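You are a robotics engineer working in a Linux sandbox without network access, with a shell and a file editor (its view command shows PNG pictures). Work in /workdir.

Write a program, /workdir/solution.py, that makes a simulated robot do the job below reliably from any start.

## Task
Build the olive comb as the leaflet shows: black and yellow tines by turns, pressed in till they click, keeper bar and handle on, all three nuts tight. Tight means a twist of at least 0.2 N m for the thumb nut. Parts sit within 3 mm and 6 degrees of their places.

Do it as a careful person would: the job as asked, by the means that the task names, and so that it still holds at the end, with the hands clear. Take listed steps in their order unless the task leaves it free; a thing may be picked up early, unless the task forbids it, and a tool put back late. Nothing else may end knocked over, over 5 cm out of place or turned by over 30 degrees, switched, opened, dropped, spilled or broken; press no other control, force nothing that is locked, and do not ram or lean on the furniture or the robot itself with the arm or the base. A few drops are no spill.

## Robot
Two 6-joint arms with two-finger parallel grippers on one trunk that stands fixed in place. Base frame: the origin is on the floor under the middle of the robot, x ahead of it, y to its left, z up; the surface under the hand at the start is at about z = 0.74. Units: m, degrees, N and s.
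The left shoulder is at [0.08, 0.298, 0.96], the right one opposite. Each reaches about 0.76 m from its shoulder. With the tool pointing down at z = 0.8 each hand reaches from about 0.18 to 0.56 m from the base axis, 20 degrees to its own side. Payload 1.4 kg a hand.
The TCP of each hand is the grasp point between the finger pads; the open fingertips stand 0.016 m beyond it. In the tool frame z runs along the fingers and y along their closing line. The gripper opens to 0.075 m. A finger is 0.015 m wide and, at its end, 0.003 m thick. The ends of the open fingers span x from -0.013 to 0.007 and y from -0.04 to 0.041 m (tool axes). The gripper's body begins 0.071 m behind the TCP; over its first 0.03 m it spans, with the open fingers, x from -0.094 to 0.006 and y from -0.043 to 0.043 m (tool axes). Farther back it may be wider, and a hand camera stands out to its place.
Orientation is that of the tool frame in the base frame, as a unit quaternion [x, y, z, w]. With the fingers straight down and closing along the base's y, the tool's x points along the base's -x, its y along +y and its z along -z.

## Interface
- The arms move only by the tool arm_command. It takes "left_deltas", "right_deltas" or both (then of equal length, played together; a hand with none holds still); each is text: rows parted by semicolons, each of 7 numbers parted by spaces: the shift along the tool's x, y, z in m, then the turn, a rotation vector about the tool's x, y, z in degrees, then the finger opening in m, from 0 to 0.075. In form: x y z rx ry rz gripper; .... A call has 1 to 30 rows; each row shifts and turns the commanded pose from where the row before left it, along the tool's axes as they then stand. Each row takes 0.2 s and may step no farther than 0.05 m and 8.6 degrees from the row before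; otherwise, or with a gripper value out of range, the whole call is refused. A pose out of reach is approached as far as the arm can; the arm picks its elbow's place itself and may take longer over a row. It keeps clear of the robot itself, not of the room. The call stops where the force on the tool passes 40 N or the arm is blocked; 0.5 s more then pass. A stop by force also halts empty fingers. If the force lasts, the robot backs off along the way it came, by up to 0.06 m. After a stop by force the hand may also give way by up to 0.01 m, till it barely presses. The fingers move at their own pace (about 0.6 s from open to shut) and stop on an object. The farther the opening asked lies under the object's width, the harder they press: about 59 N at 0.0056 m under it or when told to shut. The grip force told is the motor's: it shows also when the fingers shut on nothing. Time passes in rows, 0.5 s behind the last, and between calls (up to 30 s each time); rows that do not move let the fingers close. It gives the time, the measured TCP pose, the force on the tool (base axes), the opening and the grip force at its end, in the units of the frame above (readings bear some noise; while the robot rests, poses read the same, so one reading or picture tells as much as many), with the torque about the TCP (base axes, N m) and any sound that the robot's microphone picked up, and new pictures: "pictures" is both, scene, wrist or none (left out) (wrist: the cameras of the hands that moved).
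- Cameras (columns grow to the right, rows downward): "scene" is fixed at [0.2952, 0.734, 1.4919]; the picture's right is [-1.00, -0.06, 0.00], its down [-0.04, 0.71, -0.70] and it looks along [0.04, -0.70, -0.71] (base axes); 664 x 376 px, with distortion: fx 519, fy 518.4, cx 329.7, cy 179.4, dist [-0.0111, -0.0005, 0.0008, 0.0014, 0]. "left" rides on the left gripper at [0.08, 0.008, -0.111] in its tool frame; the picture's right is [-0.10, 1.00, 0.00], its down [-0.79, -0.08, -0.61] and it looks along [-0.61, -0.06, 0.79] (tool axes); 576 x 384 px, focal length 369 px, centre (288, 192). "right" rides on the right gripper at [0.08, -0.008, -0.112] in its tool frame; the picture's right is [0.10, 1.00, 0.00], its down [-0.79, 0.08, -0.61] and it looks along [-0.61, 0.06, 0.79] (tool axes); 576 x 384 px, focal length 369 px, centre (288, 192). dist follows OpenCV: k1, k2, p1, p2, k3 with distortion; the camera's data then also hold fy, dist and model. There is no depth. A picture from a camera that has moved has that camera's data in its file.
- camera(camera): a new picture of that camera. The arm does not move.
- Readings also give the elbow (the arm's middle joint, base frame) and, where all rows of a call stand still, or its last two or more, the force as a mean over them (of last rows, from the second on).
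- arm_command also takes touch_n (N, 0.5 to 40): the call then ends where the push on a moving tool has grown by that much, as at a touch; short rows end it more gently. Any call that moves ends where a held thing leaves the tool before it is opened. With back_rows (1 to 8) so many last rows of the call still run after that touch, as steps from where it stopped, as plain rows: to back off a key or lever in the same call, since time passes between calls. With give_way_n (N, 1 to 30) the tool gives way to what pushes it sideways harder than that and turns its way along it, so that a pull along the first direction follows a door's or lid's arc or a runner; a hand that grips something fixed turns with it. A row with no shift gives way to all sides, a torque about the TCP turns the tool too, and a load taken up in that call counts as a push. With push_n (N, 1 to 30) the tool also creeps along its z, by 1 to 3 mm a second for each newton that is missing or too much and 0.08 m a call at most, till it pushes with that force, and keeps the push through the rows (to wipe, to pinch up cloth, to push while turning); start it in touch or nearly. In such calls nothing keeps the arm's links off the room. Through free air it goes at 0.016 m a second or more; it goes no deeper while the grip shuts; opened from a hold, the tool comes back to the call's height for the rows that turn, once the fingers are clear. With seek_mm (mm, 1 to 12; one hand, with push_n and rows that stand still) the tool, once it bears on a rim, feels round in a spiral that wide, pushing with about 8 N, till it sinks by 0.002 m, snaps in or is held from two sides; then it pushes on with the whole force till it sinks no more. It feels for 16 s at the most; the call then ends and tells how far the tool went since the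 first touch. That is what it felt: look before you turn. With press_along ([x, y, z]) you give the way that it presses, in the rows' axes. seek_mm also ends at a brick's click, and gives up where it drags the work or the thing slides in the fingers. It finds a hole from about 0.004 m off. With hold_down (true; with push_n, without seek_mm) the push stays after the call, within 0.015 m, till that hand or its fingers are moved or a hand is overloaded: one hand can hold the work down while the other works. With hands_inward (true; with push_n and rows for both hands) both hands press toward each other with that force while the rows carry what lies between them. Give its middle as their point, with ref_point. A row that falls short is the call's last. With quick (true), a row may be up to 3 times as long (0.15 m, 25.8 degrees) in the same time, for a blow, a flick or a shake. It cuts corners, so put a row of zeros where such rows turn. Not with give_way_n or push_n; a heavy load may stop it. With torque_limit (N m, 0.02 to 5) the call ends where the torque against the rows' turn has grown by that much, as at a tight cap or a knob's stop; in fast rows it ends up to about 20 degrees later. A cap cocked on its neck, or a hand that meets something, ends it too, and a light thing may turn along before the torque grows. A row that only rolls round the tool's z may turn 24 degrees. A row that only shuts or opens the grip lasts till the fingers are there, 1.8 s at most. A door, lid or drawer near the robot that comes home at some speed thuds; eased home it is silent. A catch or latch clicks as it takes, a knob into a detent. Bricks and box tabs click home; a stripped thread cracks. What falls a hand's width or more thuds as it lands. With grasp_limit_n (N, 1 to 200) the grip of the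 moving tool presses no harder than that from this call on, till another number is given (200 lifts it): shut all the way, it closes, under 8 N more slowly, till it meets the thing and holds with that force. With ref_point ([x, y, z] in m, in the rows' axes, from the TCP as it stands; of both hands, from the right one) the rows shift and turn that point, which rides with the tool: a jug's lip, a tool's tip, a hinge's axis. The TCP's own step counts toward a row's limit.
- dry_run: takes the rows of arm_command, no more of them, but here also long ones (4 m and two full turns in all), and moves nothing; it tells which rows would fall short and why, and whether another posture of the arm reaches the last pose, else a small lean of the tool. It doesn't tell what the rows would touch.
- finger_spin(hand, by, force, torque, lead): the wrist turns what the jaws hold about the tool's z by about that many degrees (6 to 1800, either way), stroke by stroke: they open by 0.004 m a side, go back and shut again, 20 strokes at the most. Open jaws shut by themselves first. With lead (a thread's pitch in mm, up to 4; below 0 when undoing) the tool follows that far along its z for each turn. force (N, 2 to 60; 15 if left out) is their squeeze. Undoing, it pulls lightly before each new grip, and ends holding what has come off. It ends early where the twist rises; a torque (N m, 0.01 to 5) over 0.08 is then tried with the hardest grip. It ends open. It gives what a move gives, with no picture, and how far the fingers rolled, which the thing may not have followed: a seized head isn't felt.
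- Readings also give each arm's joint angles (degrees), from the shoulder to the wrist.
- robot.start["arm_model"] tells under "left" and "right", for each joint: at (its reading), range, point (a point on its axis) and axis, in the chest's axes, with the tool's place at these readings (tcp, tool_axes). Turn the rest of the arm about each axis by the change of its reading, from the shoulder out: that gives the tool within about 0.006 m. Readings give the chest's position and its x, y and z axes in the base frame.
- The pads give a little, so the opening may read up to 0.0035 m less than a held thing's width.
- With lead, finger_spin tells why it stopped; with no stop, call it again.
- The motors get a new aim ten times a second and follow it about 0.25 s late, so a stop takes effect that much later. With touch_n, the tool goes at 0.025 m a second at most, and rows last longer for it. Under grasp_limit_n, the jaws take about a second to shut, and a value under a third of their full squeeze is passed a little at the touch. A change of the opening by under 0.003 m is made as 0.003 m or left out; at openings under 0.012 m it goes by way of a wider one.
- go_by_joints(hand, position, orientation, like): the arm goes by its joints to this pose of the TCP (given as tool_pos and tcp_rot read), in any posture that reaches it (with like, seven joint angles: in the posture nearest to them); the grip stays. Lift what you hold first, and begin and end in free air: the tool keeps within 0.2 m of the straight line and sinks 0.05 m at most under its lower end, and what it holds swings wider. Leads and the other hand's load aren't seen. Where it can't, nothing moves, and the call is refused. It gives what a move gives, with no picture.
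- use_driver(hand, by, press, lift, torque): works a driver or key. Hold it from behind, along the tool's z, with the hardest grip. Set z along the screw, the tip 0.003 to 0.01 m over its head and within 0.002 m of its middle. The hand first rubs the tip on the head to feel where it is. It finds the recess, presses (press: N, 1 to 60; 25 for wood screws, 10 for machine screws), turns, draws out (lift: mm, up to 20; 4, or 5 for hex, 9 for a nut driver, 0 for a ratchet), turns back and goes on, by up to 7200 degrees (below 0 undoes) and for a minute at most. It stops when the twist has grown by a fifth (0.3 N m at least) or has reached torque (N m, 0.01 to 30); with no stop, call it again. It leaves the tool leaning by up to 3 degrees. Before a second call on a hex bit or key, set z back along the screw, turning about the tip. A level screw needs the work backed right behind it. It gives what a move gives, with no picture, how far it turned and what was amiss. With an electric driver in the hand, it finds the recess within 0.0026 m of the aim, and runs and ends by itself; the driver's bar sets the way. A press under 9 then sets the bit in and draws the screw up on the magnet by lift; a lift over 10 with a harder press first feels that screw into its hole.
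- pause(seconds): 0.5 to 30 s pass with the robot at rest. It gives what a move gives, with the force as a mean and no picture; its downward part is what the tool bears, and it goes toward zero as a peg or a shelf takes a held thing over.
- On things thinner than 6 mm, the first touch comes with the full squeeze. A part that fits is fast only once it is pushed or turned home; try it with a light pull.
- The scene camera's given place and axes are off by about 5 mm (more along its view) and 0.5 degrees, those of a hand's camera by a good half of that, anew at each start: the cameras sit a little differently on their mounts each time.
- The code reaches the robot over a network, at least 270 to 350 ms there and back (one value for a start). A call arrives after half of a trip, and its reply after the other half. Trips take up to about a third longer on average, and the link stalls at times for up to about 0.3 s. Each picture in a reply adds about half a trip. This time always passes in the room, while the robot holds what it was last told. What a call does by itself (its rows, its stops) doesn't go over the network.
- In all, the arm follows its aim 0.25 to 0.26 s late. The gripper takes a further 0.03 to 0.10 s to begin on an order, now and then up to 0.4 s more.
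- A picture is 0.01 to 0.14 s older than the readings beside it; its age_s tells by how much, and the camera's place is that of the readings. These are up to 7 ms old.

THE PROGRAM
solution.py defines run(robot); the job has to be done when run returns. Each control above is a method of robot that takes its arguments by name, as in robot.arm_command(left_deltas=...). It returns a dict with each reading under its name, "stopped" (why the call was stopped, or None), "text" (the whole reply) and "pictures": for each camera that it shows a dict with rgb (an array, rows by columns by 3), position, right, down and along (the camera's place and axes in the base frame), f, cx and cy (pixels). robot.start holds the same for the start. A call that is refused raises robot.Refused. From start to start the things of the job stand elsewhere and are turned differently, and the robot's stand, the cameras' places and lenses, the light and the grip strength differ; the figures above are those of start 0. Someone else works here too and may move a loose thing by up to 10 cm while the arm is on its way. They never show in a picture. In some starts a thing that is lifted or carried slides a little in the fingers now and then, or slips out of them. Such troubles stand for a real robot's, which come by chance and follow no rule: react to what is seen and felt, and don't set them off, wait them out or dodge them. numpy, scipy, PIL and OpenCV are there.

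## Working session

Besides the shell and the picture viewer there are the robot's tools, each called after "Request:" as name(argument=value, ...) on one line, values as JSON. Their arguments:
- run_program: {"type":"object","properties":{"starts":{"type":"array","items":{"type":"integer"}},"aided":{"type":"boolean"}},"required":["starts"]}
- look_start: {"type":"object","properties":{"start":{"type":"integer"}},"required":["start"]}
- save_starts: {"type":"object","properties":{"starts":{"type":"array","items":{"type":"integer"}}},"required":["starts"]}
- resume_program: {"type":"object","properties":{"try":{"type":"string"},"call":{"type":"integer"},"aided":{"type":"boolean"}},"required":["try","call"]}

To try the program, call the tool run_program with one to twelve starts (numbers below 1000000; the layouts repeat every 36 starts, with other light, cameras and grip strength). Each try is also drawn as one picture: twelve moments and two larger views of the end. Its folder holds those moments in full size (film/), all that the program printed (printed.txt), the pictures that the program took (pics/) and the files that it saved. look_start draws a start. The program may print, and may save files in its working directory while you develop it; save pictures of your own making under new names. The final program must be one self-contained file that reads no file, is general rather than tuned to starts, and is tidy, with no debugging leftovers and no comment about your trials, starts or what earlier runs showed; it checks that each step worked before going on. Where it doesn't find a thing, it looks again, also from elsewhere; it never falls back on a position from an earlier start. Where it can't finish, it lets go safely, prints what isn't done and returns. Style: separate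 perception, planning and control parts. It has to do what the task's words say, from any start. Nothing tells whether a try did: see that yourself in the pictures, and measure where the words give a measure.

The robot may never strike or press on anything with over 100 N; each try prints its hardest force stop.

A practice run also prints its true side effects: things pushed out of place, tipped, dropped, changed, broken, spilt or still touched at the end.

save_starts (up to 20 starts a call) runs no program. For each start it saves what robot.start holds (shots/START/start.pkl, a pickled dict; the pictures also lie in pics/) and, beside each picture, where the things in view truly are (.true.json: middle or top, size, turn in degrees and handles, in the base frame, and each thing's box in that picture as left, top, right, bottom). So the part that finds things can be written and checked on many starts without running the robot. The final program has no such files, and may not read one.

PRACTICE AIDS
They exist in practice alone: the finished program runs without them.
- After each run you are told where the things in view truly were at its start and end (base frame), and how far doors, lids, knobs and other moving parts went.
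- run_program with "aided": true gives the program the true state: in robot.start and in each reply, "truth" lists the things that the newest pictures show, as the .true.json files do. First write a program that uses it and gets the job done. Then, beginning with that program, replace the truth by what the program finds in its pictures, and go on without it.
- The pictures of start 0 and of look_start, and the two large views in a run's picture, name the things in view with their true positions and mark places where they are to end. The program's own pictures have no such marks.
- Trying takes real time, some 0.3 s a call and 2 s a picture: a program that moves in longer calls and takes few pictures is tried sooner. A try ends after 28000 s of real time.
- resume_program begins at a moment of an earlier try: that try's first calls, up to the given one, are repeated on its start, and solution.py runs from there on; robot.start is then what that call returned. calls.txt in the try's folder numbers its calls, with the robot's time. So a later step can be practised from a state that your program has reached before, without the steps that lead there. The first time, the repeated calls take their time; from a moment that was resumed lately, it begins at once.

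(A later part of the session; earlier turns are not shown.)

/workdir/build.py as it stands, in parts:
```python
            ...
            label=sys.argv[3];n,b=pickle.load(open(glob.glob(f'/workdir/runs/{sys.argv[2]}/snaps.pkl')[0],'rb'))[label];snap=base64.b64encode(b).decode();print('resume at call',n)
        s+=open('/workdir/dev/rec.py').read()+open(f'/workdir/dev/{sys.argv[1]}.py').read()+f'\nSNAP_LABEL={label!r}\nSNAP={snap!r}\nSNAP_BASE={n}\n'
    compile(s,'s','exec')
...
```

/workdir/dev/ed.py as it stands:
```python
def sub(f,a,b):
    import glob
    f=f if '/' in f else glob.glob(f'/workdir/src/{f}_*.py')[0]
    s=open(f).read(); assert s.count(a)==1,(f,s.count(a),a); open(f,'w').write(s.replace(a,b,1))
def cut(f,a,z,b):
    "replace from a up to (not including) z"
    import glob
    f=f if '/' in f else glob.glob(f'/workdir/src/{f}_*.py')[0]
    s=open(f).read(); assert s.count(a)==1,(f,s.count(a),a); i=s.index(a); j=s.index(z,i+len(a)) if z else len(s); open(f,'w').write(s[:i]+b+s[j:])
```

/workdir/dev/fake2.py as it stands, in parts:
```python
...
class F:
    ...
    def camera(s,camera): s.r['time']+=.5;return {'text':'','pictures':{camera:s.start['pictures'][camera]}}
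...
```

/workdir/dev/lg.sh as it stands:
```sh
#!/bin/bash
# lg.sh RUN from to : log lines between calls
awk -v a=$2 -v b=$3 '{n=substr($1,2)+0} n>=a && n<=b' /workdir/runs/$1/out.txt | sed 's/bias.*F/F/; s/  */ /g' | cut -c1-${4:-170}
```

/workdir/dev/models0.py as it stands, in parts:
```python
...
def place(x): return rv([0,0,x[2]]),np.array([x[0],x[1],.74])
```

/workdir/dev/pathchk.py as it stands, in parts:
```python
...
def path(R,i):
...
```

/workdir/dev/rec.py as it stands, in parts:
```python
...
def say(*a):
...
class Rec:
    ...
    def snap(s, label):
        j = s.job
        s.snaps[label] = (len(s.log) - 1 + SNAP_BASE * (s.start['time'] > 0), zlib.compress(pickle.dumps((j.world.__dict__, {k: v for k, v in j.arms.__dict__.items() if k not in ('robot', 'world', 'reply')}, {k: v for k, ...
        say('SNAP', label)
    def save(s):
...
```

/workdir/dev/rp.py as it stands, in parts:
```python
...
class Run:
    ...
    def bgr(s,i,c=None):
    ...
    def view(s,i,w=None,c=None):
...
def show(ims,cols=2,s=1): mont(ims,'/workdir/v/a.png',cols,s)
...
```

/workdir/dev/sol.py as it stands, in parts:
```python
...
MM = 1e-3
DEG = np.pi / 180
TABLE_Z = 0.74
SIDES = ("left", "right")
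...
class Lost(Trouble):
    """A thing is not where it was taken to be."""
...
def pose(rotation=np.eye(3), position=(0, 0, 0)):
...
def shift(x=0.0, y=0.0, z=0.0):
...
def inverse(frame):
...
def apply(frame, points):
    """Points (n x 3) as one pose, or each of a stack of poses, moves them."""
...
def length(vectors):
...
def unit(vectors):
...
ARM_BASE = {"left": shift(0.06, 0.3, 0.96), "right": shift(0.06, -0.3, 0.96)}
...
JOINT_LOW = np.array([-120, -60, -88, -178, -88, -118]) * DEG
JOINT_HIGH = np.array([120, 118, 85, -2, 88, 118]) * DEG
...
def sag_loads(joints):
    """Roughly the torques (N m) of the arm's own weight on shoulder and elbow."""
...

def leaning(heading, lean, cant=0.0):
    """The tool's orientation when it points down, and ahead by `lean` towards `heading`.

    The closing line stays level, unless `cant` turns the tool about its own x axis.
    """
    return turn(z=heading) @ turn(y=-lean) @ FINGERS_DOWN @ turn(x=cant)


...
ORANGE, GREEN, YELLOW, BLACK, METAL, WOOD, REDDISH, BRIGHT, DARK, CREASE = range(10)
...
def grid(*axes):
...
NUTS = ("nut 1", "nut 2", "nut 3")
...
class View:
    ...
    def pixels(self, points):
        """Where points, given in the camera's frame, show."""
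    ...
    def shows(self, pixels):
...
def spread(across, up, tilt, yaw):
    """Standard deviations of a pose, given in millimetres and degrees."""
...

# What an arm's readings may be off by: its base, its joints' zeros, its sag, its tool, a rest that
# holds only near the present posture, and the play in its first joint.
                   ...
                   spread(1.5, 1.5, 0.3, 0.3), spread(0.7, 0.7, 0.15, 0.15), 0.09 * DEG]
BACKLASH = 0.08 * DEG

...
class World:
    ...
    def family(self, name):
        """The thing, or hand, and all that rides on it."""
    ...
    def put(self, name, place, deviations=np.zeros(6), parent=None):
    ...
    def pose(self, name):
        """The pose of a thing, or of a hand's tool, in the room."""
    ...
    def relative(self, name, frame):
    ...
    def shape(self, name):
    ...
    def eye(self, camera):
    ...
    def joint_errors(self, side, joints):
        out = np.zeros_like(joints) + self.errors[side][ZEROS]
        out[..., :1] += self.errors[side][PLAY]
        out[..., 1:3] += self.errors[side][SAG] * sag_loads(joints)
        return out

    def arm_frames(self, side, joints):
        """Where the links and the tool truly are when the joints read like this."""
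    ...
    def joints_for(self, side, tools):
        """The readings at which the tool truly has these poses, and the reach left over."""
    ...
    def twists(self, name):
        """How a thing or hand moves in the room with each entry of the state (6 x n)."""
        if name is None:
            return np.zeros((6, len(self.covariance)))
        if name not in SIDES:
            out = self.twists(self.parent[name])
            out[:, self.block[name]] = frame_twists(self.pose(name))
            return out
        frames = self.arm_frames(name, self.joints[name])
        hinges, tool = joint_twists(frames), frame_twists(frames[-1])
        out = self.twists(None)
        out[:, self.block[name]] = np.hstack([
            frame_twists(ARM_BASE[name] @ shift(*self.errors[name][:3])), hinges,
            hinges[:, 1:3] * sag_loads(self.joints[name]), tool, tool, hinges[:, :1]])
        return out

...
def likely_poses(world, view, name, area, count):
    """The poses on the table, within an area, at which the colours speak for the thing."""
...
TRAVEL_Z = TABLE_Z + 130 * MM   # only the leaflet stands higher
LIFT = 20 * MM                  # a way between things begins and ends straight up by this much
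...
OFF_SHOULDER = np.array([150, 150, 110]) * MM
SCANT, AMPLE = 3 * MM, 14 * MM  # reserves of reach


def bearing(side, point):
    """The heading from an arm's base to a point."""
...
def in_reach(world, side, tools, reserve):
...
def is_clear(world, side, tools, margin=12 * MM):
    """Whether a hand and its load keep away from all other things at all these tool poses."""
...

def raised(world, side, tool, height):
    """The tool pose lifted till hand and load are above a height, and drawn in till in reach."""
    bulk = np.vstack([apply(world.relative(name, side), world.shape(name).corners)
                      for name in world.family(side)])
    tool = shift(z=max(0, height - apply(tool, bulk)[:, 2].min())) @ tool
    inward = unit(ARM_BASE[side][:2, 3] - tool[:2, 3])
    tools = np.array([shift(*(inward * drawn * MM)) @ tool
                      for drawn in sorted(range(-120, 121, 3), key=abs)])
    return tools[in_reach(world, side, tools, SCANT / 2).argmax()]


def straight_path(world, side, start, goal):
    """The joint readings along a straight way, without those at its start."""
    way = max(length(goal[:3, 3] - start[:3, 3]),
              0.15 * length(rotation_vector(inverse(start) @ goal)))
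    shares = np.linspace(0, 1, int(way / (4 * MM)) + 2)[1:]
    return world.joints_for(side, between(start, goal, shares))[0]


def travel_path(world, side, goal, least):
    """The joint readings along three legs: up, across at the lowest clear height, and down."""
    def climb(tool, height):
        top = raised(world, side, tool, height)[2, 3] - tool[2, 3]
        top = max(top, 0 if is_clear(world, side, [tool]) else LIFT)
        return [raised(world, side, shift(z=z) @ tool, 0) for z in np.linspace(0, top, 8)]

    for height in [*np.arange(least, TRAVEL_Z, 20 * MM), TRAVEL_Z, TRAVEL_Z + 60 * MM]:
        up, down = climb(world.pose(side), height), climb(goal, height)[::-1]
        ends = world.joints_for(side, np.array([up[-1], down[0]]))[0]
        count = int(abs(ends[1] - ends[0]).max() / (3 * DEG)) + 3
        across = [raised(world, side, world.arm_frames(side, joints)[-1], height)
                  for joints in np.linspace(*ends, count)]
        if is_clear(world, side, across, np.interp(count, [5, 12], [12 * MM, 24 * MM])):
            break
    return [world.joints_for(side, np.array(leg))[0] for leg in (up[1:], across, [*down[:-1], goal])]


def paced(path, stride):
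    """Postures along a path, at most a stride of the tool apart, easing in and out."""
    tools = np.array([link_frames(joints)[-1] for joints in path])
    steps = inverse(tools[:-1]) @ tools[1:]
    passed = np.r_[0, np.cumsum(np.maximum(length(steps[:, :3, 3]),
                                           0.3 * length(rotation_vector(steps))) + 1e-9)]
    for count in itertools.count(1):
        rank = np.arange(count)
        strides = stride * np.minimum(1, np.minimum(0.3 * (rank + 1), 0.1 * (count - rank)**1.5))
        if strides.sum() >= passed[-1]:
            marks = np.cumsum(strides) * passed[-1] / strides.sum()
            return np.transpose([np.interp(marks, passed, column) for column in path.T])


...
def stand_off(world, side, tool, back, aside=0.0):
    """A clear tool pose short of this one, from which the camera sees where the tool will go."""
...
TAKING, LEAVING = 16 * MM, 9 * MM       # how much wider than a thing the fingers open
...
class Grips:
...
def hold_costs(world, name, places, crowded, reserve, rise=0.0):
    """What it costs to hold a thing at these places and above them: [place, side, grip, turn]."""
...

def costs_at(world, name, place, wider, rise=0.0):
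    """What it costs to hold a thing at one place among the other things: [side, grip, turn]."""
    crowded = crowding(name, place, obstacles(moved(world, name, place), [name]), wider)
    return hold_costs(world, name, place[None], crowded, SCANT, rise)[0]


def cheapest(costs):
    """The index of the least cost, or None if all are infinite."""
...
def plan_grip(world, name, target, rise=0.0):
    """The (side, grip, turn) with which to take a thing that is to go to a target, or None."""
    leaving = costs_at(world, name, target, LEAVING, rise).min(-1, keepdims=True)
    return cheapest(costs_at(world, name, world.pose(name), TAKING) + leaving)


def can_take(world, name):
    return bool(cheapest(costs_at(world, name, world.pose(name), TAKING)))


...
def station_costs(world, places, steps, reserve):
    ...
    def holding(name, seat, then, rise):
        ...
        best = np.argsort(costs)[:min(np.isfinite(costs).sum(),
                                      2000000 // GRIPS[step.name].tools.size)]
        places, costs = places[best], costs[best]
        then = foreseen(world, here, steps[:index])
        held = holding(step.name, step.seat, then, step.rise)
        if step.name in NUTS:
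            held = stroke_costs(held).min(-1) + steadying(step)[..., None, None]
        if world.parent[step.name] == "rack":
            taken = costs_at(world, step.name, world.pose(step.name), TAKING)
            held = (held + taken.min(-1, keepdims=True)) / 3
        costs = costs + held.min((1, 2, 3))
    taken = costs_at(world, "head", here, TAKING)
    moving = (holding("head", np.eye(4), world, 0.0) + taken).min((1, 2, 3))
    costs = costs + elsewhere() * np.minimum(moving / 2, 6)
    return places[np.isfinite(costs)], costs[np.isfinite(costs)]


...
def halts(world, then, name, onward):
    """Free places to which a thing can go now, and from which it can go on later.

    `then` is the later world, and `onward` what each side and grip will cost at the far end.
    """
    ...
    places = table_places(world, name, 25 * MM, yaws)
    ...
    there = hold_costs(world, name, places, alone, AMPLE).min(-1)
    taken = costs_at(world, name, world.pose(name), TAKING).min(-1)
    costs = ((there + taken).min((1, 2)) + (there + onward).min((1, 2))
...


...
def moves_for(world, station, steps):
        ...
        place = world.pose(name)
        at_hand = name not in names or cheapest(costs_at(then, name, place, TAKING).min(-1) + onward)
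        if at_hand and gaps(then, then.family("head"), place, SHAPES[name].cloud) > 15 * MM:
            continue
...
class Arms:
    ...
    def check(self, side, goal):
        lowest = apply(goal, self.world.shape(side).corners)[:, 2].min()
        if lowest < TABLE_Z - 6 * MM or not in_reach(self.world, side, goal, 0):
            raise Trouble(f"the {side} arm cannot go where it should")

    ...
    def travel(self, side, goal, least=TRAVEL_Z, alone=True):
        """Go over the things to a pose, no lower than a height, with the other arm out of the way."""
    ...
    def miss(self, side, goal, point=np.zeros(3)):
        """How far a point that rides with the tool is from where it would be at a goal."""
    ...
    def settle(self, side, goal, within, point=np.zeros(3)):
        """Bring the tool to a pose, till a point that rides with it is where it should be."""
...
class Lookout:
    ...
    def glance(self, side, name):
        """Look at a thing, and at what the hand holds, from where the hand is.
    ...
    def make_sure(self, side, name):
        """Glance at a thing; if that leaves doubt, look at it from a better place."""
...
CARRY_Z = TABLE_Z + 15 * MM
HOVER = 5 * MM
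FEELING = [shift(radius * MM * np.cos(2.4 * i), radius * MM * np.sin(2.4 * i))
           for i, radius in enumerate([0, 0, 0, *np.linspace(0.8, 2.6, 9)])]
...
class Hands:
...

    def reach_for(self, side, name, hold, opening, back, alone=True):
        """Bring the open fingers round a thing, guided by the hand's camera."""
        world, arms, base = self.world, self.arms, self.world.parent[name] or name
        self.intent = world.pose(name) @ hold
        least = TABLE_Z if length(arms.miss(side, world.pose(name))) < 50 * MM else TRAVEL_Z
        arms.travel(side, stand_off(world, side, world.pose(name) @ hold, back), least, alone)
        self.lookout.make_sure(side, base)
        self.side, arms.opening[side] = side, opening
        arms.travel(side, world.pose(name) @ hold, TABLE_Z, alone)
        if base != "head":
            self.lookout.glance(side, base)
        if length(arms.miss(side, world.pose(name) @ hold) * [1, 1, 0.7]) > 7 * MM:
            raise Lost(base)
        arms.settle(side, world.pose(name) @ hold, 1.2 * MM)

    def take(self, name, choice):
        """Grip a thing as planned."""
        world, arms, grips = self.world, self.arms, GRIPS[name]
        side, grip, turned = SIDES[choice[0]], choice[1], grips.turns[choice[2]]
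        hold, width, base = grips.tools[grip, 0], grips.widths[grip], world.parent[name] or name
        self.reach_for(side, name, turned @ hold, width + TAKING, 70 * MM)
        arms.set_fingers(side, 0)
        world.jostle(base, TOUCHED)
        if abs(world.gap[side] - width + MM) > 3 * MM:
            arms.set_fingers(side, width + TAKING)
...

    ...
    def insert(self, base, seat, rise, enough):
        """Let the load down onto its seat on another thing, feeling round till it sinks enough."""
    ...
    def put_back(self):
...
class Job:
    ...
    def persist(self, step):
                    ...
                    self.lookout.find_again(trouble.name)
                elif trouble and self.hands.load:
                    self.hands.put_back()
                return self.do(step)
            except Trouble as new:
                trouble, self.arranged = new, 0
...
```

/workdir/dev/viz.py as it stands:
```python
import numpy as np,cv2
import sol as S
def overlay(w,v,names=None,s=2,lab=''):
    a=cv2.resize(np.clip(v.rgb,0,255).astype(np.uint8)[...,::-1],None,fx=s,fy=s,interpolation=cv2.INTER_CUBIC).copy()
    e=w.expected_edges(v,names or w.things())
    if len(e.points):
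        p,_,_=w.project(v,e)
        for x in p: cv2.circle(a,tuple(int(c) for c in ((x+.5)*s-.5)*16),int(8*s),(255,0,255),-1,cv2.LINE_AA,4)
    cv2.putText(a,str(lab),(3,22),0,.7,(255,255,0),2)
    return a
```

```bash
cd /workdir && sh dev/lg.sh 021_start37 770 778; echo; sh dev/lg.sh 021_start45 826 835; echo; sh dev/lg.sh 021_start45 262 268; echo; sh dev/lg.sh 021_start37 300 320; echo; sh dev/lg.sh 021_start60 840 850;  echo; sh dev/lg.sh 021_start54 256 262
```

```text
[770 1790] travel r [282. -31. 899.] lean 0 miss [-0.1 -0.5 0.4] F [-2.1, -5.1, -1.1] gap 35.5
[771 1790] track right head True 560/617 [-0.3 -0.3 -0. ] [-0. -0. 0.1] arm [ 0.4 -0.2 0.8]
[771 1790] HEIGHT handle 0.82 95/108 [([0.277, -0.008, 0.753], -70.0, 0)]
[771 1790] < sits True
[771 1790] SNAP nut 2
[771 1790] > take nut 2 (1 1 22)
[772 1798] travel r [ 345. -444. 831.] lean 0 miss [10.7 -3. 1.1] F [0.7, 0.1, 1.4] gap 35.5
[773 1798] track right nut 2 True 47/48 [-0.3 0.4 0. ] [ 0. -0. 0.] arm [ 0.2 -0.2 0.1]
[774 1802] travel r [ 344. -444. 761.] lean 0 miss [ 9.2 -5.5 3.2] F [0.1, 0.0, 1.2] gap 42.7
[775 1802] track right nut 2 True 64/68 [-0.1 -0. -0. ] [-0. -0. 0.] arm [0.2 0.1 0.1]
[775 1802] TROUBLE the nut 2 is not where it was ['fit', 'take', 'reach_for']
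[775 1802] SNAP trouble775
[775 1802] > find_again nut 2
[776 1806] travel r [ 299. -426. 964.] lean 0 miss [ 6. -2. -0.5] F [-1.6, 2.5, -1.6] gap 42.7
[777 1806] recognise right nut 2 True 28/28 [-0.1 0.3 0. ] [0. 0. 0.] arm [-0. -0. -0.]
[777 1806] PLAN (1 ()) cpu 5.10
[777 1806] > take nut 2 (1 1 2)
[778 1817] travel r [ 344. -443. 831.] lean 0 miss [ 0.8 -2.7 2.8] F [2.8, -0.9, 0.8] gap 42.7

[826 2049] travel r [382. -76. 899.] lean 0 miss [ 0.4 -0.6 2.2] F [3.5, 2.3, 0.5] gap 35.7
[827 2049] track right head True 588/663 [-0.2 0.4 -0. ] [-0. -0. 0.1] arm [-0.6 -0.1 0.2]
[827 2049] HEIGHT handle 2.36 88/112 [([0.391, -0.043, 0.753], -92.0, 0)]
[827 2049] < sits True
[827 2049] SNAP nut 3
[827 2049] > take nut 3 (1 4 0)
[829 2059] travel r [ 581. -339. 820.] lean 30 miss [ 4.1 4.7 -0.4] F [-5.7, 0.5, 1.2] gap 35.7
[830 2059] track right nut 3 True 47/47 [0.3 0.1 0. ] [-0. 0. 0.] arm [-0.4 -0.3 -0.4]
[831 2063] travel r [ 616. -339. 760.] lean 30 miss [4.8 3.9 5.2] F [-4.8, 0.5, 1.9] gap 42.5
[832 2063] track right nut 3 True 64/64 [-0.1 0.1 -0. ] [-0. 0. 0.] arm [ 0.3 -0.5 0.8]
[832 2063] TROUBLE the nut 3 is not where it was ['fit', 'take', 'reach_for']
[832 2063] SNAP trouble832
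[832 2063] > find_again nut 3
[833 2068] travel r [ 486. -334. 925.] lean 24 miss [-0.8 -0.2 -2.4] F [3.4, -0.6, 0.2] gap 42.5
[834 2068] recognise right nut 3 True 27/28 [ 0.7 -1.1 0. ] [ 0. -0. -0.] arm [ 0. 0. -0.]
[834 2068] PLAN (1 ()) cpu 4.60
[834 2068] > take nut 3 (1 4 21)
[835 2078] travel r [ 594. -311. 820.] lean 30 miss [ 0.6 -0.5 0.6] F [-0.9, -0.5, 0.5] gap 42.5

[262 669] glide r [453. 6. 796.] lean 24 miss [-0.2 0.7 2.3] F [-1.7, -1.8, -0.6] gap 23.6
[263 671] glide r [453. 6. 787.] lean 24 miss [0.8 0.6 2.3] F [0.1, -0.5, -0.5] gap 23.6
[263 671] > let_go head (0.000 0.000 0)
[264 672] > sits right bar
[265 679] travel r [409. -24. 919.] lean 12 miss [2.2 3.9 8.9] F [2.5, 1.1, 0.6] gap 33.5
[266 679] track right head True 563/651 [-0.3 -0.6 0. ] [ 0. -0. -0.] arm [-0.4 0.1 -0.4]
[266 679] HEIGHT bar 1.55 170/182 [([0.457, 0.02, 0.774], -79.0, 0)]
[266 679] < sits True
[266 679] SNAP nut 2
[266 679] TROUBLE the nut 2 or its seat is out of reach ['fit']
[266 679] SNAP trouble266
[266 679] PLAN (4 ((handle (0.490 -0.385 -120)) (head (0.515 -0.110 -140)) (head (0.510 -0.080 -90)))) cpu 9.42
[266 679] > move handle (0.490 -0.385 -120)
[266 679] > review right [ 0.49 -0.39 0.74]
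[267 694] travel r [ 453. -381. 936.] lean 0 miss [ 2.4 0.7 -1.3] F [3.1, -0.6, 1.8] gap 33.5
[268 694] track right handle True 87/91 [-0.3 -0.1 -0. ] [ 0. -0. -0.2] arm [ 0.3 -0.2 0.5]
[268 694] track right nut 1 True 22/22 [0. 0.1 0. ] [-0. -0. -0.] arm [ 0.1 -0.1 0. ]
[268 694] track right nut 2 True 23/23 [-0.6 -0.1 0. ] [0. 0. 0.] arm [ 0. -0.3 0. ]
[268 694] track right nut 3 None 0/0 0/0 [ 0. -0. 0.] [-0. 0. -0.] arm [0. 0. 0.]
[268 694] > take handle (1 1 0)

[300 682] glide r [400. 29. 877.] lean 12 miss [-1.6 -2.2 -6.3] F [3.9, 5.2, -1.4] gap 23.8
[301 684] travel r [359. 13. 901.] lean 12 miss [ 0.7 1.1 -1.3] F [4.9, 5.6, -1.4] gap 23.8
[302 684] track right bar None 111/196 116/197 [ 0. -0. 0.] [-0. -0. -0.] arm [0. 0. 0.]
[302 684] track right head True 254/302 256/301 [ 0.5 -2.1 0. ] [ 0. -0. -0.7] arm [ 0.9 -1.4 -0.3]
[303 689] travel r [399. 29. 877.] lean 12 miss [-3.2 0.5 -0.1] F [-3.2, -4.7, -2.4] gap 23.8
[304 690] glide r [399. 29. 877.] lean 12 miss [-2.5 -0.6 -2.2] F [-1.5, -1.6, -1.5] gap 23.8
[305 692] glide r [399. 29. 877.] lean 12 miss [-2.4 -3. -6.4] F [-7.5, -10.7, -3.9] gap 23.8
[306 693] glide r [399. 29. 877.] lean 12 miss [-1.9 -3.4 -3. ] F [-0.8, 0.5, -2.6] gap 23.8
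[307 694] glide r [399. 29. 877.] lean 12 miss [-2.4 -3.6 -5.5] F [-1.3, -0.4, -1.5] gap 23.8
[308 696] glide r [399. 29. 877.] lean 12 miss [-2.3 -3.7 -7.8] F [-1.6, -2.8, -2.3] gap 23.8
[309 696] track right bar True 127/195 126/194 [ 0. 0. -0.] [-0. -0. 0.] arm [0. 0. 0.]
[309 696] track right head True 133/154 [ 0.4 -0.3 0. ] [-0. -0. -0.1] arm [ 0.2 0.1 -0.6]
[309 696] TROUBLE the right arm cannot go where it should ['fit', 'insert', 'settle', 'glide', 'check']
[309 696] SNAP trouble309
[309 696] > put_back
[309 696] > set_down (0.286 -0.366 88)
[311 712] travel r [ 286. -369. 765.] lean 12 miss [ 0.2 -5.2 0.2] F [0.5, -0.2, 0.1] gap 23.8
[312 714] glide r [ 286. -369. 759.] lean 12 miss [ 1.4 -1.7 2.3] F [1.3, -2.3, -1.4] gap 23.8
[312 714] > let_go None (0.286 -0.366 88)
[313 715] PLAN (5 ()) cpu 10.95
[313 715] > take bar (1 1 1)
[314 729] travel r [ 286. -366. 828.] lean 0 miss [ 0.9 -2.9 3.7] F [5.0, -2.8, -1.8] gap 32.8
[315 729] track right bar None 147/262 147/262 [0. 0. 0.] [ 0. -0. -0.] arm [0. 0. 0.]
[315 729] > find_again bar right
[315 729] > find bar (None) right
[316 734] travel r [ 200. -500. 1000.] lean 0 miss [0. 1.4 3. ] F [2.8, -1.6, 1.5] gap 32.8
[318 739] travel r [ 290. -297. 930.] lean 12 miss [0.2 0.6 0.1] F [-1.7, -0.3, 0.2] gap 32.8
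[319 739] recognise right bar True 311/311 310/311 271/312 [77.4 -0.3 -0. ] [0. 0. 0.1] arm [-0.1 0. -0.1]
[319 739] TROUBLE the bar is not where it was ['fit', 'take', 'reach_for', 'make_sure']
[319 739] SNAP trouble319
[319 739] > find_again bar
[319 739] > find bar (None) None
[320 743] travel r [ 200. -500. 1000.] lean 0 miss [-0.7 -0.4 -0.7] F [-2.3, 1.3, -2.2] gap 32.8

[840 2052] > twist left [0.41 0.06 0.78]
[840 2052] < twist 0.3247
[841 2053] > twist left [0.41 0.06 0.78]
[841 2053] < twist 0.2810
[843 2056] < wring False
[843 2056] > run_down
[845 2068] travel l [406. 73. 855.] lean 10 miss [ 0.3 -0. -0.4] F [0.4, -0.4, 0.9] gap 36.4
[846 2068] track left head True 145/182 151/182 [-2.4 -6.3 0. ] [-0. -0. -3.7] arm [-2. 0.3 -0.4]
[846 2068] TROUBLE the head is not where it was ['tighten', 'run_down', 'aim', 'reach_for', 'make_sure', 'glance']
[846 2068] SNAP trouble846
[846 2068] > find_again head
[847 2074] travel l [ 200. 500. 1000.] lean 0 miss [-1.9 -1.5 0.4] F [-0.2, -1.6, -1.5] gap 36.4
[848 2080] travel r [ 396. -111. 949.] lean 12 miss [ 1.1 -2.2 3. ] F [3.6, 1.2, 0.5] gap 41.0
[849 2080] recognise right head True 642/708 602/702 [-0.5 1.5 0. ] [ 0. 0. -0.] arm [ 0. 0. -0.1]
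[849 2080] PLAN (3 ((head (0.483 -0.064 -59)))) cpu 8.03
[849 2080] > move head (0.483 -0.064 -59)
[849 2080] > review right [ 0.48 -0.06 0.74]
[850 2094] travel r [ 417. -105. 924.] lean 12 miss [-1. 0.7 0.4] F [-4.2, -1.6, -1.1] gap 41.0

[256 662] glide r [441. 117. 799.] lean 30 miss [ 1.1 -0.1 2.3] F [10.9, 10.9, -0.7] gap 25.5
[257 663] glide r [441. 117. 799.] lean 30 miss [0.9 0.5 1.1] F [4.9, 5.7, 1.2] gap 25.5
[258 664] > insert head (0.080 0.000 0) 0.0110 0.0065
[259 672] travel r [ 510. -234. 871.] lean 30 miss [ 1.3 1.1 -1.3] F [-4.8, -0.8, -0.8] gap 8.8
[260 672] track right yellow tine 5 True 44/57 44/56 [0.7 0. 0.4] [-0. -0.5 0. ] arm [0. 0. 0.]
[260 672] track right head True 247/530 472/528 [-0.4 7.9 -0. ] [ 0. -0. 3.9] arm [ 0.1 -0.4 -0. ]
[260 672] TROUBLE the head is not where it was ['fit', 'insert', 'make_sure', 'glance']
[260 672] SNAP trouble260
[260 672] > find_again head
[261 677] travel r [ 441. -181. 949.] lean 12 miss [-0.5 -2.9 -2. ] F [-7.3, -3.2, -2.2] gap 8.8
[262 677] recognise right head True 496/543 276/487 346/482 [ 0.4 0.1 -0. ] [-0. 0. -0.2] arm [-0. 0. 0.8]
[262 677] > insert head (0.080 0.000 0) 0.0110 0.0065
```

```bash
cd /workdir && export OMP_NUM_THREADS=1 && cp -r src src_v2 && python - <<'E'
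import sys; sys.path.insert(0,'dev')
from ed import *
# stretch term
cut('c',"# What an arm's readings may be off by","BACKLASH =",'''# What an arm's readings may be off by: its base, its joints' zeros, what is added to these as the
# arm stretches, its sag, its tool, a rest that holds only near the present posture, and the play in
# its first joint.
BASE, ZEROS, STRETCH, SAG, TOOL, LOCAL, PLAY = (
    slice(*ends) for ends in itertools.pairwise((0, 6, 12, 18, 20, 26, 32, 33)))
ARM_SPREAD = np.r_[spread(12, 6, 1, 0.3), np.array([0.5, 1, 1, 3.5, 2.5, 3]) * DEG,
                   np.array([0.4, 0.15, 0.2, 0.3, 0.3, 0.3]) * DEG, [0.1 * DEG] * 2,
                   spread(1.5, 1.5, 0.3, 0.3), spread(0.7, 0.7, 0.15, 0.15), 0.09 * DEG]
''')
sub('c',"        out = np.zeros_like(joints) + self.errors[side][ZEROS]\n","        out = self.errors[side][ZEROS] + self.errors[side][STRETCH] * stretch(joints)\n")
sub('c','''            hinges[:, 1:3] * sag_loads(self.joints[name]), tool, tool, hinges[:, :1]])''',
'''            hinges * stretch(self.joints[name]), hinges[:, 1:3] * sag_loads(self.joints[name]),
            tool, tool, hinges[:, :1]])''')
sub('a','''def leaning(heading''','''def stretch(joints):
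    """Zero while the elbow is well bent, and about one when it is nearly straight."""
    return ((-joints[..., 2:3] - 10 * DEG).clip(0) / (50 * DEG))**1.6


def leaning(heading''')
# paths
cut('d','def raised(world','def straight_path','''def raised(world, side, tool, height, reserve=SCANT / 2):
    """The tool pose lifted till hand and load are above a height, and drawn in or tilted by as
    little as brings it within reach."""
    bulk = np.vstack([apply(world.relative(name, side), world.shape(name).corners)
                      for name in world.family(side)])
    height = max(height, apply(tool, bulk)[:, 2].min())
    inward = unit((ARM_BASE[side] - tool)[:3, 3] * [1, 1, 0])
    for drawn, tilt in (DETOURS[:1].T, DETOURS.T):
        tools = np.tile(tool, (len(drawn), 1, 1))
        tilts = Rotation.from_rotvec(np.outer(tilt, np.cross(inward, [0, 0, 1])))
        tools[:, :3, :3] = tilts.as_matrix() @ tool[:3, :3]
        tools[:, :3, 3] += np.outer(drawn, inward)
        tools[:, 2, 3] = height - (tools[:, 2, :3] @ bulk.T).min(1)
        possible = in_reach(world, side, tools, reserve)
        if possible.any():
            break
    return tools[possible.argmax()]


''')
cut('d','def travel_path','def paced','''def travel_path(world, side, goal, least):
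    """The joint readings along three legs: up, across at the lowest clear height, and down."""
    def climb(tool, height):
        top = raised(world, side, tool, height)[2, 3] - tool[2, 3]
        top = max(top, 0 if is_clear(world, side, [tool]) else LIFT)
        return [raised(world, side, shift(z=z) @ tool, 0) for z in np.linspace(0, top, 8)]

    for height in np.arange(least, TRAVEL_Z + 70 * MM, 20 * MM):
        up, down = climb(world.pose(side), height), climb(goal, height)[::-1]
        ends = world.joints_for(side, np.array([up[-1], down[0]]))[0]
        count = int(abs(ends[1] - ends[0]).max() / (3 * DEG)) + 3
        across = [raised(world, side, world.arm_frames(side, joints)[-1], height)
                  for joints in np.linspace(*ends, count)]
        if is_clear(world, side, across, np.interp(count, [5, 12], [12 * MM, 24 * MM])):
            break
    return [world.joints_for(side, np.array(leg))[0].clip(JOINT_LOW, JOINT_HIGH)
            for leg in (up[1:], across, [*down[:-1], goal])]


''')
sub('d',"def raised(world, side, tool, height, reserve=SCANT / 2):","def raised(world, side, tool, height):")
sub('d',"possible = in_reach(world, side, tools, reserve)\n","possible = in_reach(world, side, tools, 0.8 * SCANT)\n")
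sub('d',"SCANT, AMPLE = 3 * MM, 14 * MM  # reserves of reach\n",'''SCANT, AMPLE = 3 * MM, 14 * MM  # reserves of reach
DETOURS = np.array(sorted(grid(range(-120, 121, 3), range(-30, 31, 2)),
                          key=lambda detour: np.hypot(detour[0], 8 * detour[1]))) * [MM, DEG]
''')
# taking
sub('e','''def costs_at(world, name, place, wider, rise=0.0):''','''def costs_at(world, name, place, wider, rise=0.0, reserve=SCANT):''')
sub('e','''    return hold_costs(world, name, place[None], crowded, SCANT, rise)[0]
''','''    return hold_costs(world, name, place[None], crowded, reserve, rise)[0]


def taking_costs(world, name, reserve=SCANT):
    """What it costs to take a thing from where it is."""
    rise = LIFT * (world.parent[name] == "rack")
    return costs_at(world, name, world.pose(name), TAKING, rise, reserve)
''')
sub('e',"cheapest(costs_at(world, name, world.pose(name), TAKING) + leaving)","cheapest(taking_costs(world, name) + leaving)")
sub('e',"bool(cheapest(costs_at(world, name, world.pose(name), TAKING)))","bool(cheapest(taking_costs(world, name)))")
sub('e','''            taken = costs_at(world, step.name, world.pose(step.name), TAKING)
            held = (held + taken.min(-1, keepdims=True)) / 3''','''            held = (held + taking_costs(world, step.name, reserve).min(-1, keepdims=True)) / 3''')
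sub('e','''    taken = costs_at(world, "head", here, TAKING)
    moving = (holding("head", np.eye(4), world, 0.0) + taken).min((1, 2, 3))''','''    moving = (holding("head", np.eye(4), world, 0.0) + taking_costs(world, "head")).min((1, 2, 3))''')
sub('e',"taken = costs_at(world, name, world.pose(name), TAKING).min(-1)","taken = taking_costs(world, name).min(-1)")
sub('e',"cheapest(costs_at(then, name, place, TAKING).min(-1) + onward)\n        if at_hand","cheapest(taking_costs(then, name).min(-1) + onward)\n        if at_hand")
sub('f',"not in_reach(self.world, side, goal, 0):","not in_reach(self.world, side, goal, 0):")
# reach_for
cut('g',"    def reach_for(self","    def take(self",'''    def reach_for(self, side, name, hold, opening, back, alone=True):
        """Bring the open fingers round a thing, guided by the hand's camera."""
        world, arms, base = self.world, self.arms, self.world.parent[name] or name

        def tool():
            return world.pose(name) @ hold

        self.intent = tool()
        least = TABLE_Z if length(arms.miss(side, world.pose(name))) < 50 * MM else TRAVEL_Z
        arms.travel(side, stand_off(world, side, tool(), back), least, alone)
        self.lookout.make_sure(side, base)
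        self.side, arms.opening[side] = side, opening
        if base == name:
            arms.travel(side, raised(world, side, tool(), POISED_Z), TABLE_Z, alone)
            self.lookout.glance(side, name)
            arms.settle(side, raised(world, side, tool(), POISED_Z), 3 * MM)
        arms.travel(side, tool(), TABLE_Z, alone)
        if base not in ("head", *NUTS):     # these show badly from so near
            self.lookout.glance(side, base)
        if length(arms.miss(side, tool()) * [1, 1, 0.7]) > 7 * MM:
            raise Lost(base)
        arms.settle(side, tool(), 1.2 * MM)

''')
sub('g',"HOVER = 5 * MM\n","POISED_Z = TABLE_Z + 36 * MM     # open fingers are just above the things that lie on the table\nHOVER = 5 * MM\n")
sub('dev/rec.py',"if k not in ('arms', 'world', 'lookout', 'hands', 'start')}","if k not in ('arms', 'world', 'lookout', 'hands', 'start', 'runners')}")
sub('dev/rec.py',"        say('SNAP', label)","        say('SNAP', label); say('  stretch', *[j.world.errors[h][STRETCH] / DEG for h in SIDES])")
E
cat dev/fake2.py; ls dev/x*.py; cat dev/x5.py
```

```text
# kinematic dry test with perception stubbed out
import sys,pickle,numpy as np,os,time
sys.path.insert(0,'/workdir');sys.path.insert(0,'/workdir/dev')
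import t_plan
import solution as S
from scipy.spatial.transform import Rotation as R
i=int(sys.argv[1]);w0=t_plan.mk(i);os.chdir('/tmp')
class F:
    class Refused(Exception): pass
    def __init__(s,i):
        s.start=pickle.load(open(f'/workdir/shots/{i}/start.pkl','rb'));s.r=dict(s.start);s.T={h:S.pose(R.from_quat(s.r[h+'_tcp_rot']).as_matrix(),s.r[h+'_tool_pos']) for h in S.SIDES};s.n=0
    def arm_command(s,**k):
        s.r['stopped']=None;s.r['text']='snap';s.r['left_ft_torque']=s.r['right_ft_torque']=[0,0,.4]
        for h in S.SIDES:
            if h+'_deltas' in k:
                rows=np.array([[float(x) for x in r.split()] for r in k[h+'_deltas'].split(';')]);m=3 if k.get('quick') else 1
                assert np.linalg.norm(rows[:,:3],axis=1).max()<.05*m and np.linalg.norm(rows[:,3:6],axis=1).max()<8.6*m and len(rows)<=30
                if 'torque_limit' in k and s.n>=19: rows=rows[:1]
                for r in rows: s.T[h]=s.T[h]@S.nudge(np.r_[r[:3],r[3:6]*S.DEG])
                q=S.solve_joints(S.inverse(S.ARM_BASE[h])@s.T[h])[0];g=rows[-1,6]
                if g>0: s.r[h+'_finger_gap']=g;s.g=g
                else: s.r[h+'_finger_gap']=s.g-.016 if abs(s.g-.036)>1e-4 else .0265
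                s.r.update({h+'_tool_pos':s.T[h][:3,3],h+'_tcp_rot':R.from_matrix(s.T[h][:3,:3]).as_quat(),h+'_joint angles':np.insert(q/S.DEG*S.READING_SIGNS[h]+S.READING_ZEROS,2,0)})
                s.r['time']+=.2*len(rows)+.9
        if 'torque_limit' in k:
            s.n+=1
            if s.n>=20: s.r['stopped']='torque'
        if abs(getattr(s,'g',0)-.043)<1e-4: s.n=0
        return {**s.r,'pictures':{}}
    def camera(s,camera): s.r['time']+=.5;return {'text':'','pictures':{camera:s.start['pictures'][camera]}}
def survey(self,s):
    for n in w0.things(): self.world.put(n,w0.place[n],parent=w0.parent[n])
    self.world.table=w0.table
S.Lookout.survey=survey;S.track=lambda *a:True;S.recognise=lambda *a:True;S.height_over_seat=lambda *a:0.0
S.run(F(i))
dev/x1.py
dev/x2.py
dev/x3.py
dev/x4.py
dev/x5.py
dev/x6.py
dev/x7.py
dev/x8.py
def _wring(self):
    a, w = self.arms, self.world
    def look():
        _REC.camera(camera=self.side)
        n, h = truth('nut', self.nut[:3, 3]), truth('comb head')
        return (int((n[0][1] - h[0][1]) % 360), h[0][1], h[0][2]) if n and h else None
    for k in range(3):
        self.aim()
        self.grip(firm=True)
        out = [look()]
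        ms = []
        for angle in np.arange(4, 50, 4) * DEG:
            self.bear([angle], 0)
            t = [a.twist(self.side, self.nut[:3, 3])]
            a.take_readings(_REC.pause(seconds=3)); t.append(a.twist(self.side, self.nut[:3, 3]))
            ms.append(t[1])
            say('WR', k, round(angle / DEG), '%.2f %.2f' % tuple(t), look(), a.reply[self.side + '_contact_force'], a.reply[self.side + '_ft_torque'], a.reply[OTHER[self.side] + '_contact_force'], '%.1f' % (w.gap[self.side] / MM))
            if np.mean(ms[-2:]) > 0.66: break
        self.release(True, 5)
    return True
NutRunner.wring = _wring
def main(job, rec, label):
    for _ in range(2):
        rec.snap(job.steps[0].name)
        job.persist(job.steps[0]); job.steps.pop(0)
```

```bash
cd /workdir && export OMP_NUM_THREADS=1 && python - <<'E'
import sys; sys.path.insert(0,'dev')
from ed import *
sub('g','''                elif trouble and self.hands.load:
                    self.hands.put_back()
''','''                elif trouble and self.hands.load:
                    with contextlib.suppress(Trouble):
                        self.hands.put_back()
''')
E
python build.py x4; (python dev/fake2.py 34; grep -c . /tmp/out.txt; grep "TROUBLE\|GAVE\|real time" /tmp/out.txt) ; grep -v "travel" runs/021_start77/out.txt | sed 's/  */ /g' | cut -c1-130 | head -40
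```

```text
done
854
[622 1442] real time 63.05 cpu 63.82 pictures 120
[0 0] > survey {'stopped': None, 'text': 'tim
[7 14] > find head (v v) right
[9 21] recognise right head True 346/429 372/437 348/435 [10.5 -6.7 -0. ] [ 0. -0. -1.3] arm [ 1.8 -6.9 -4.3]
[13 32] > find nut 1 (v v v) right
[15 35] recognise right nut 1 True 32/32 [ 544.3 -231.9 740. ] [0. 0. 0.] arm [0.1 0.4 1.3]
[15 35] > find nut 2 (v v v) right
[17 38] recognise right nut 2 False [0. 0. 0.] [0. 0. 0.] arm [0. 0. 0.]
[19 42] recognise right nut 2 False [0. 0. 0.] [0. 0. 0.] arm [0. 0. 0.]
[23 54] recognise right nut 2 False [0. 0. 0.] [0. 0. 0.] arm [0. 0. 0.]
[27 62] recognise right nut 2 True 30/32 [ 289.7 -378.8 740. ] [ 0. -0. 0.] arm [ 0. -0.1 0.5]
[27 62] > find nut 3 (v v v) right
[29 66] recognise right nut 3 False [0. 0. 0.] [0. 0. 0.] arm [0. 0. 0.]
[31 71] recognise right nut 3 False [0. 0. 0.] [0. 0. 0.] arm [0. 0. 0.]
[35 83] recognise right nut 3 False [0. 0. 0.] [0. 0. 0.] arm [0. 0. 0.]
[49 116] recognise right nut 3 False 0/0 0/0 [0. 0. 0.] [0. 0. 0.] arm [0. 0. 0.]
[55 136] recognise right nut 3 False [0. 0. 0.] [0. 0. 0.] arm [0. 0. 0.]
[57 139] recognise right nut 3 False [0. 0. 0.] [0. 0. 0.] arm [0. 0. 0.]
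[61 146] recognise right nut 3 False [0. 0. 0.] [0. 0. 0.] arm [0. 0. 0.]
[65 155] recognise right nut 3 False [0. 0. 0.] [0. 0. 0.] arm [0. 0. 0.]
[65 155] > survey {'stopped': None, 'text': 'tim
[72 170] > find head (v v) right
[74 177] recognise right head True 350/429 354/432 360/432 [ 9.1 -7.8 -0. ] [ 0. -0. -1.5] arm [ 1.5 -6.9 -4. ]
[78 187] > find nut 1 (v v v) right
[80 190] recognise right nut 1 True 32/32 [ 544.7 -230.8 740. ] [ 0. 0. -0.] arm [0. 0.1 0.6]
[80 190] > find nut 2 (v v v) right
[82 193] recognise right nut 2 False [0. 0. 0.] [0. 0. 0.] arm [0. 0. 0.]
[84 198] recognise right nut 2 False [0. 0. 0.] [0. 0. 0.] arm [0. 0. 0.]
[88 210] recognise right nut 2 False [0. 0. 0.] [0. 0. 0.] arm [0. 0. 0.]
[92 218] recognise right nut 2 True 32/33 [ 289.4 -378.4 740. ] [-0. -0. 0.] arm [ 0.1 -0.1 0.5]
[92 218] > find nut 3 (v v v) right
[94 222] recognise right nut 3 False [0. 0. 0.] [0. 0. 0.] arm [0. 0. 0.]
[96 226] recognise right nut 3 False [0. 0. 0.] [0. 0. 0.] arm [0. 0. 0.]
[100 238] recognise right nut 3 False [0. 0. 0.] [0. 0. 0.] arm [0. 0. 0.]
[114 272] recognise right nut 3 False 0/0 0/0 [0. 0. 0.] [0. 0. 0.] arm [0. 0. 0.]
[120 291] recognise right nut 3 False [0. 0. 0.] [0. 0. 0.] arm [0. 0. 0.]
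[122 294] recognise right nut 3 False [0. 0. 0.] [0. 0. 0.] arm [0. 0. 0.]
[126 301] recognise right nut 3 False [0. 0. 0.] [0. 0. 0.] arm [0. 0. 0.]
[130 310] recognise right nut 3 False [0. 0. 0.] [0. 0. 0.] arm [0. 0. 0.]
[130 310] > survey {'stopped': None, 'text': 'tim
[137 324] > find head (v v) right
```

```bash
cd /workdir && export OMP_NUM_THREADS=1 && python - <<'E'
import sys; sys.path.insert(0,'dev')
from rp import *
R=Run('021_start77')
ims=[];T=set()
for i in R.P:
    if i>66: break
    for t in R.L[i][2].get('truth',[]):
        if 'nut' in t['name']: T.add(tuple(t['centre']))
print(T)
p=np.array([t for t in T if length(np.array(t[:2])-[.544,-.232])>.03 and length(np.array(t[:2])-[.29,-.379])>.03][0])
for i in R.P[1:]:
    if i>66: break
    w,v=R.view(i); px=v.pixels(apply(inverse(v.eye),p[None]))
    if v.shows(px)[0]:
        w.put('nut 3',np.eye(4)); lp=likely_poses(w,v,'nut 3',[(x-.05,x+.05) for x in p[:2]],2)
        x,y=px[0].astype(int); print(i,v.camera,[(round(float(s),2),(q[:2,3]*1e3).round()) for s,q in lp], v.rgb[y,x],v.colour[y,x])
        a=R.bgr(i); g=cv2.cvtColor((v.maps[GREEN]*255).astype(np.uint8),cv2.COLOR_GRAY2BGR)
        c=lambda a:cv2.resize(cv2.getRectSubPix(a,(70,70),(int(x),int(y))),None,fx=3,fy=3,interpolation=cv2.INTER_NEAREST)
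        ims.append(np.vstack([c(a),c(g)]))
show(ims,8,1)
E
```

```text
{(0.546, -0.225, 0.748), (0.294, -0.371, 0.748), (0.641, -0.281, 0.748)}Traceback (most recent call last):
  File "<stdin>", line 13, in <module>
  File "/workdir/dev/rp.py", line 29, in view
    w=w or s.world(i);c,p=s.pic(i,c);v=View(c,p)
           ~~~~~~~^^^
  File "/workdir/dev/rp.py", line 23, in world
    w=World.__new__(World);w.__dict__.update(loads(zlib.decompress(s.L[i][2]['world'])));s.read(w,i);return w
                                                                                         ~~~~~~^^^^^
  File "/workdir/dev/rp.py", line 27, in read
    a.take_readings(s.L[i][2])
    ~~~~~~~~~~~~~~~^^^^^^^^^^^
  File "/workdir/dev/sol.py", line 1815, in take_readings
    self.world.read_arm(side, solve_joints(inverse(ARM_BASE[side]) @ tool)[0],
    ~~~~~~~~~~~~~~~~~~~^^^^^^^^^^^^^^^^^^^^^^^^^^^^^^^^^^^^^^^^^^^^^^^^^^^^^^^
                        reply[f"{side}_finger_gap"])
                        ^^^^^^^^^^^^^^^^^^^^^^^^^^^^
  File "/workdir/dev/sol.py", line 832, in read_arm
    self.fade(side, LOCAL, 0.98 * np.exp(-length(moved) / 0.6), 0)
    ~~~~~~~~~^^^^^^^^^^^^^^^^^^^^^^^^^^^^^^^^^^^^^^^^^^^^^^^^^^^^^
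  File "/workdir/dev/sol.py", line 841, in fade
    self.covariance[block, block] += (1 - keep**2) * ARM_SPREAD[part]**2
ValueError: non-broadcastable output operand with shape (1,) doesn't match the broadcast shape (6,)
```

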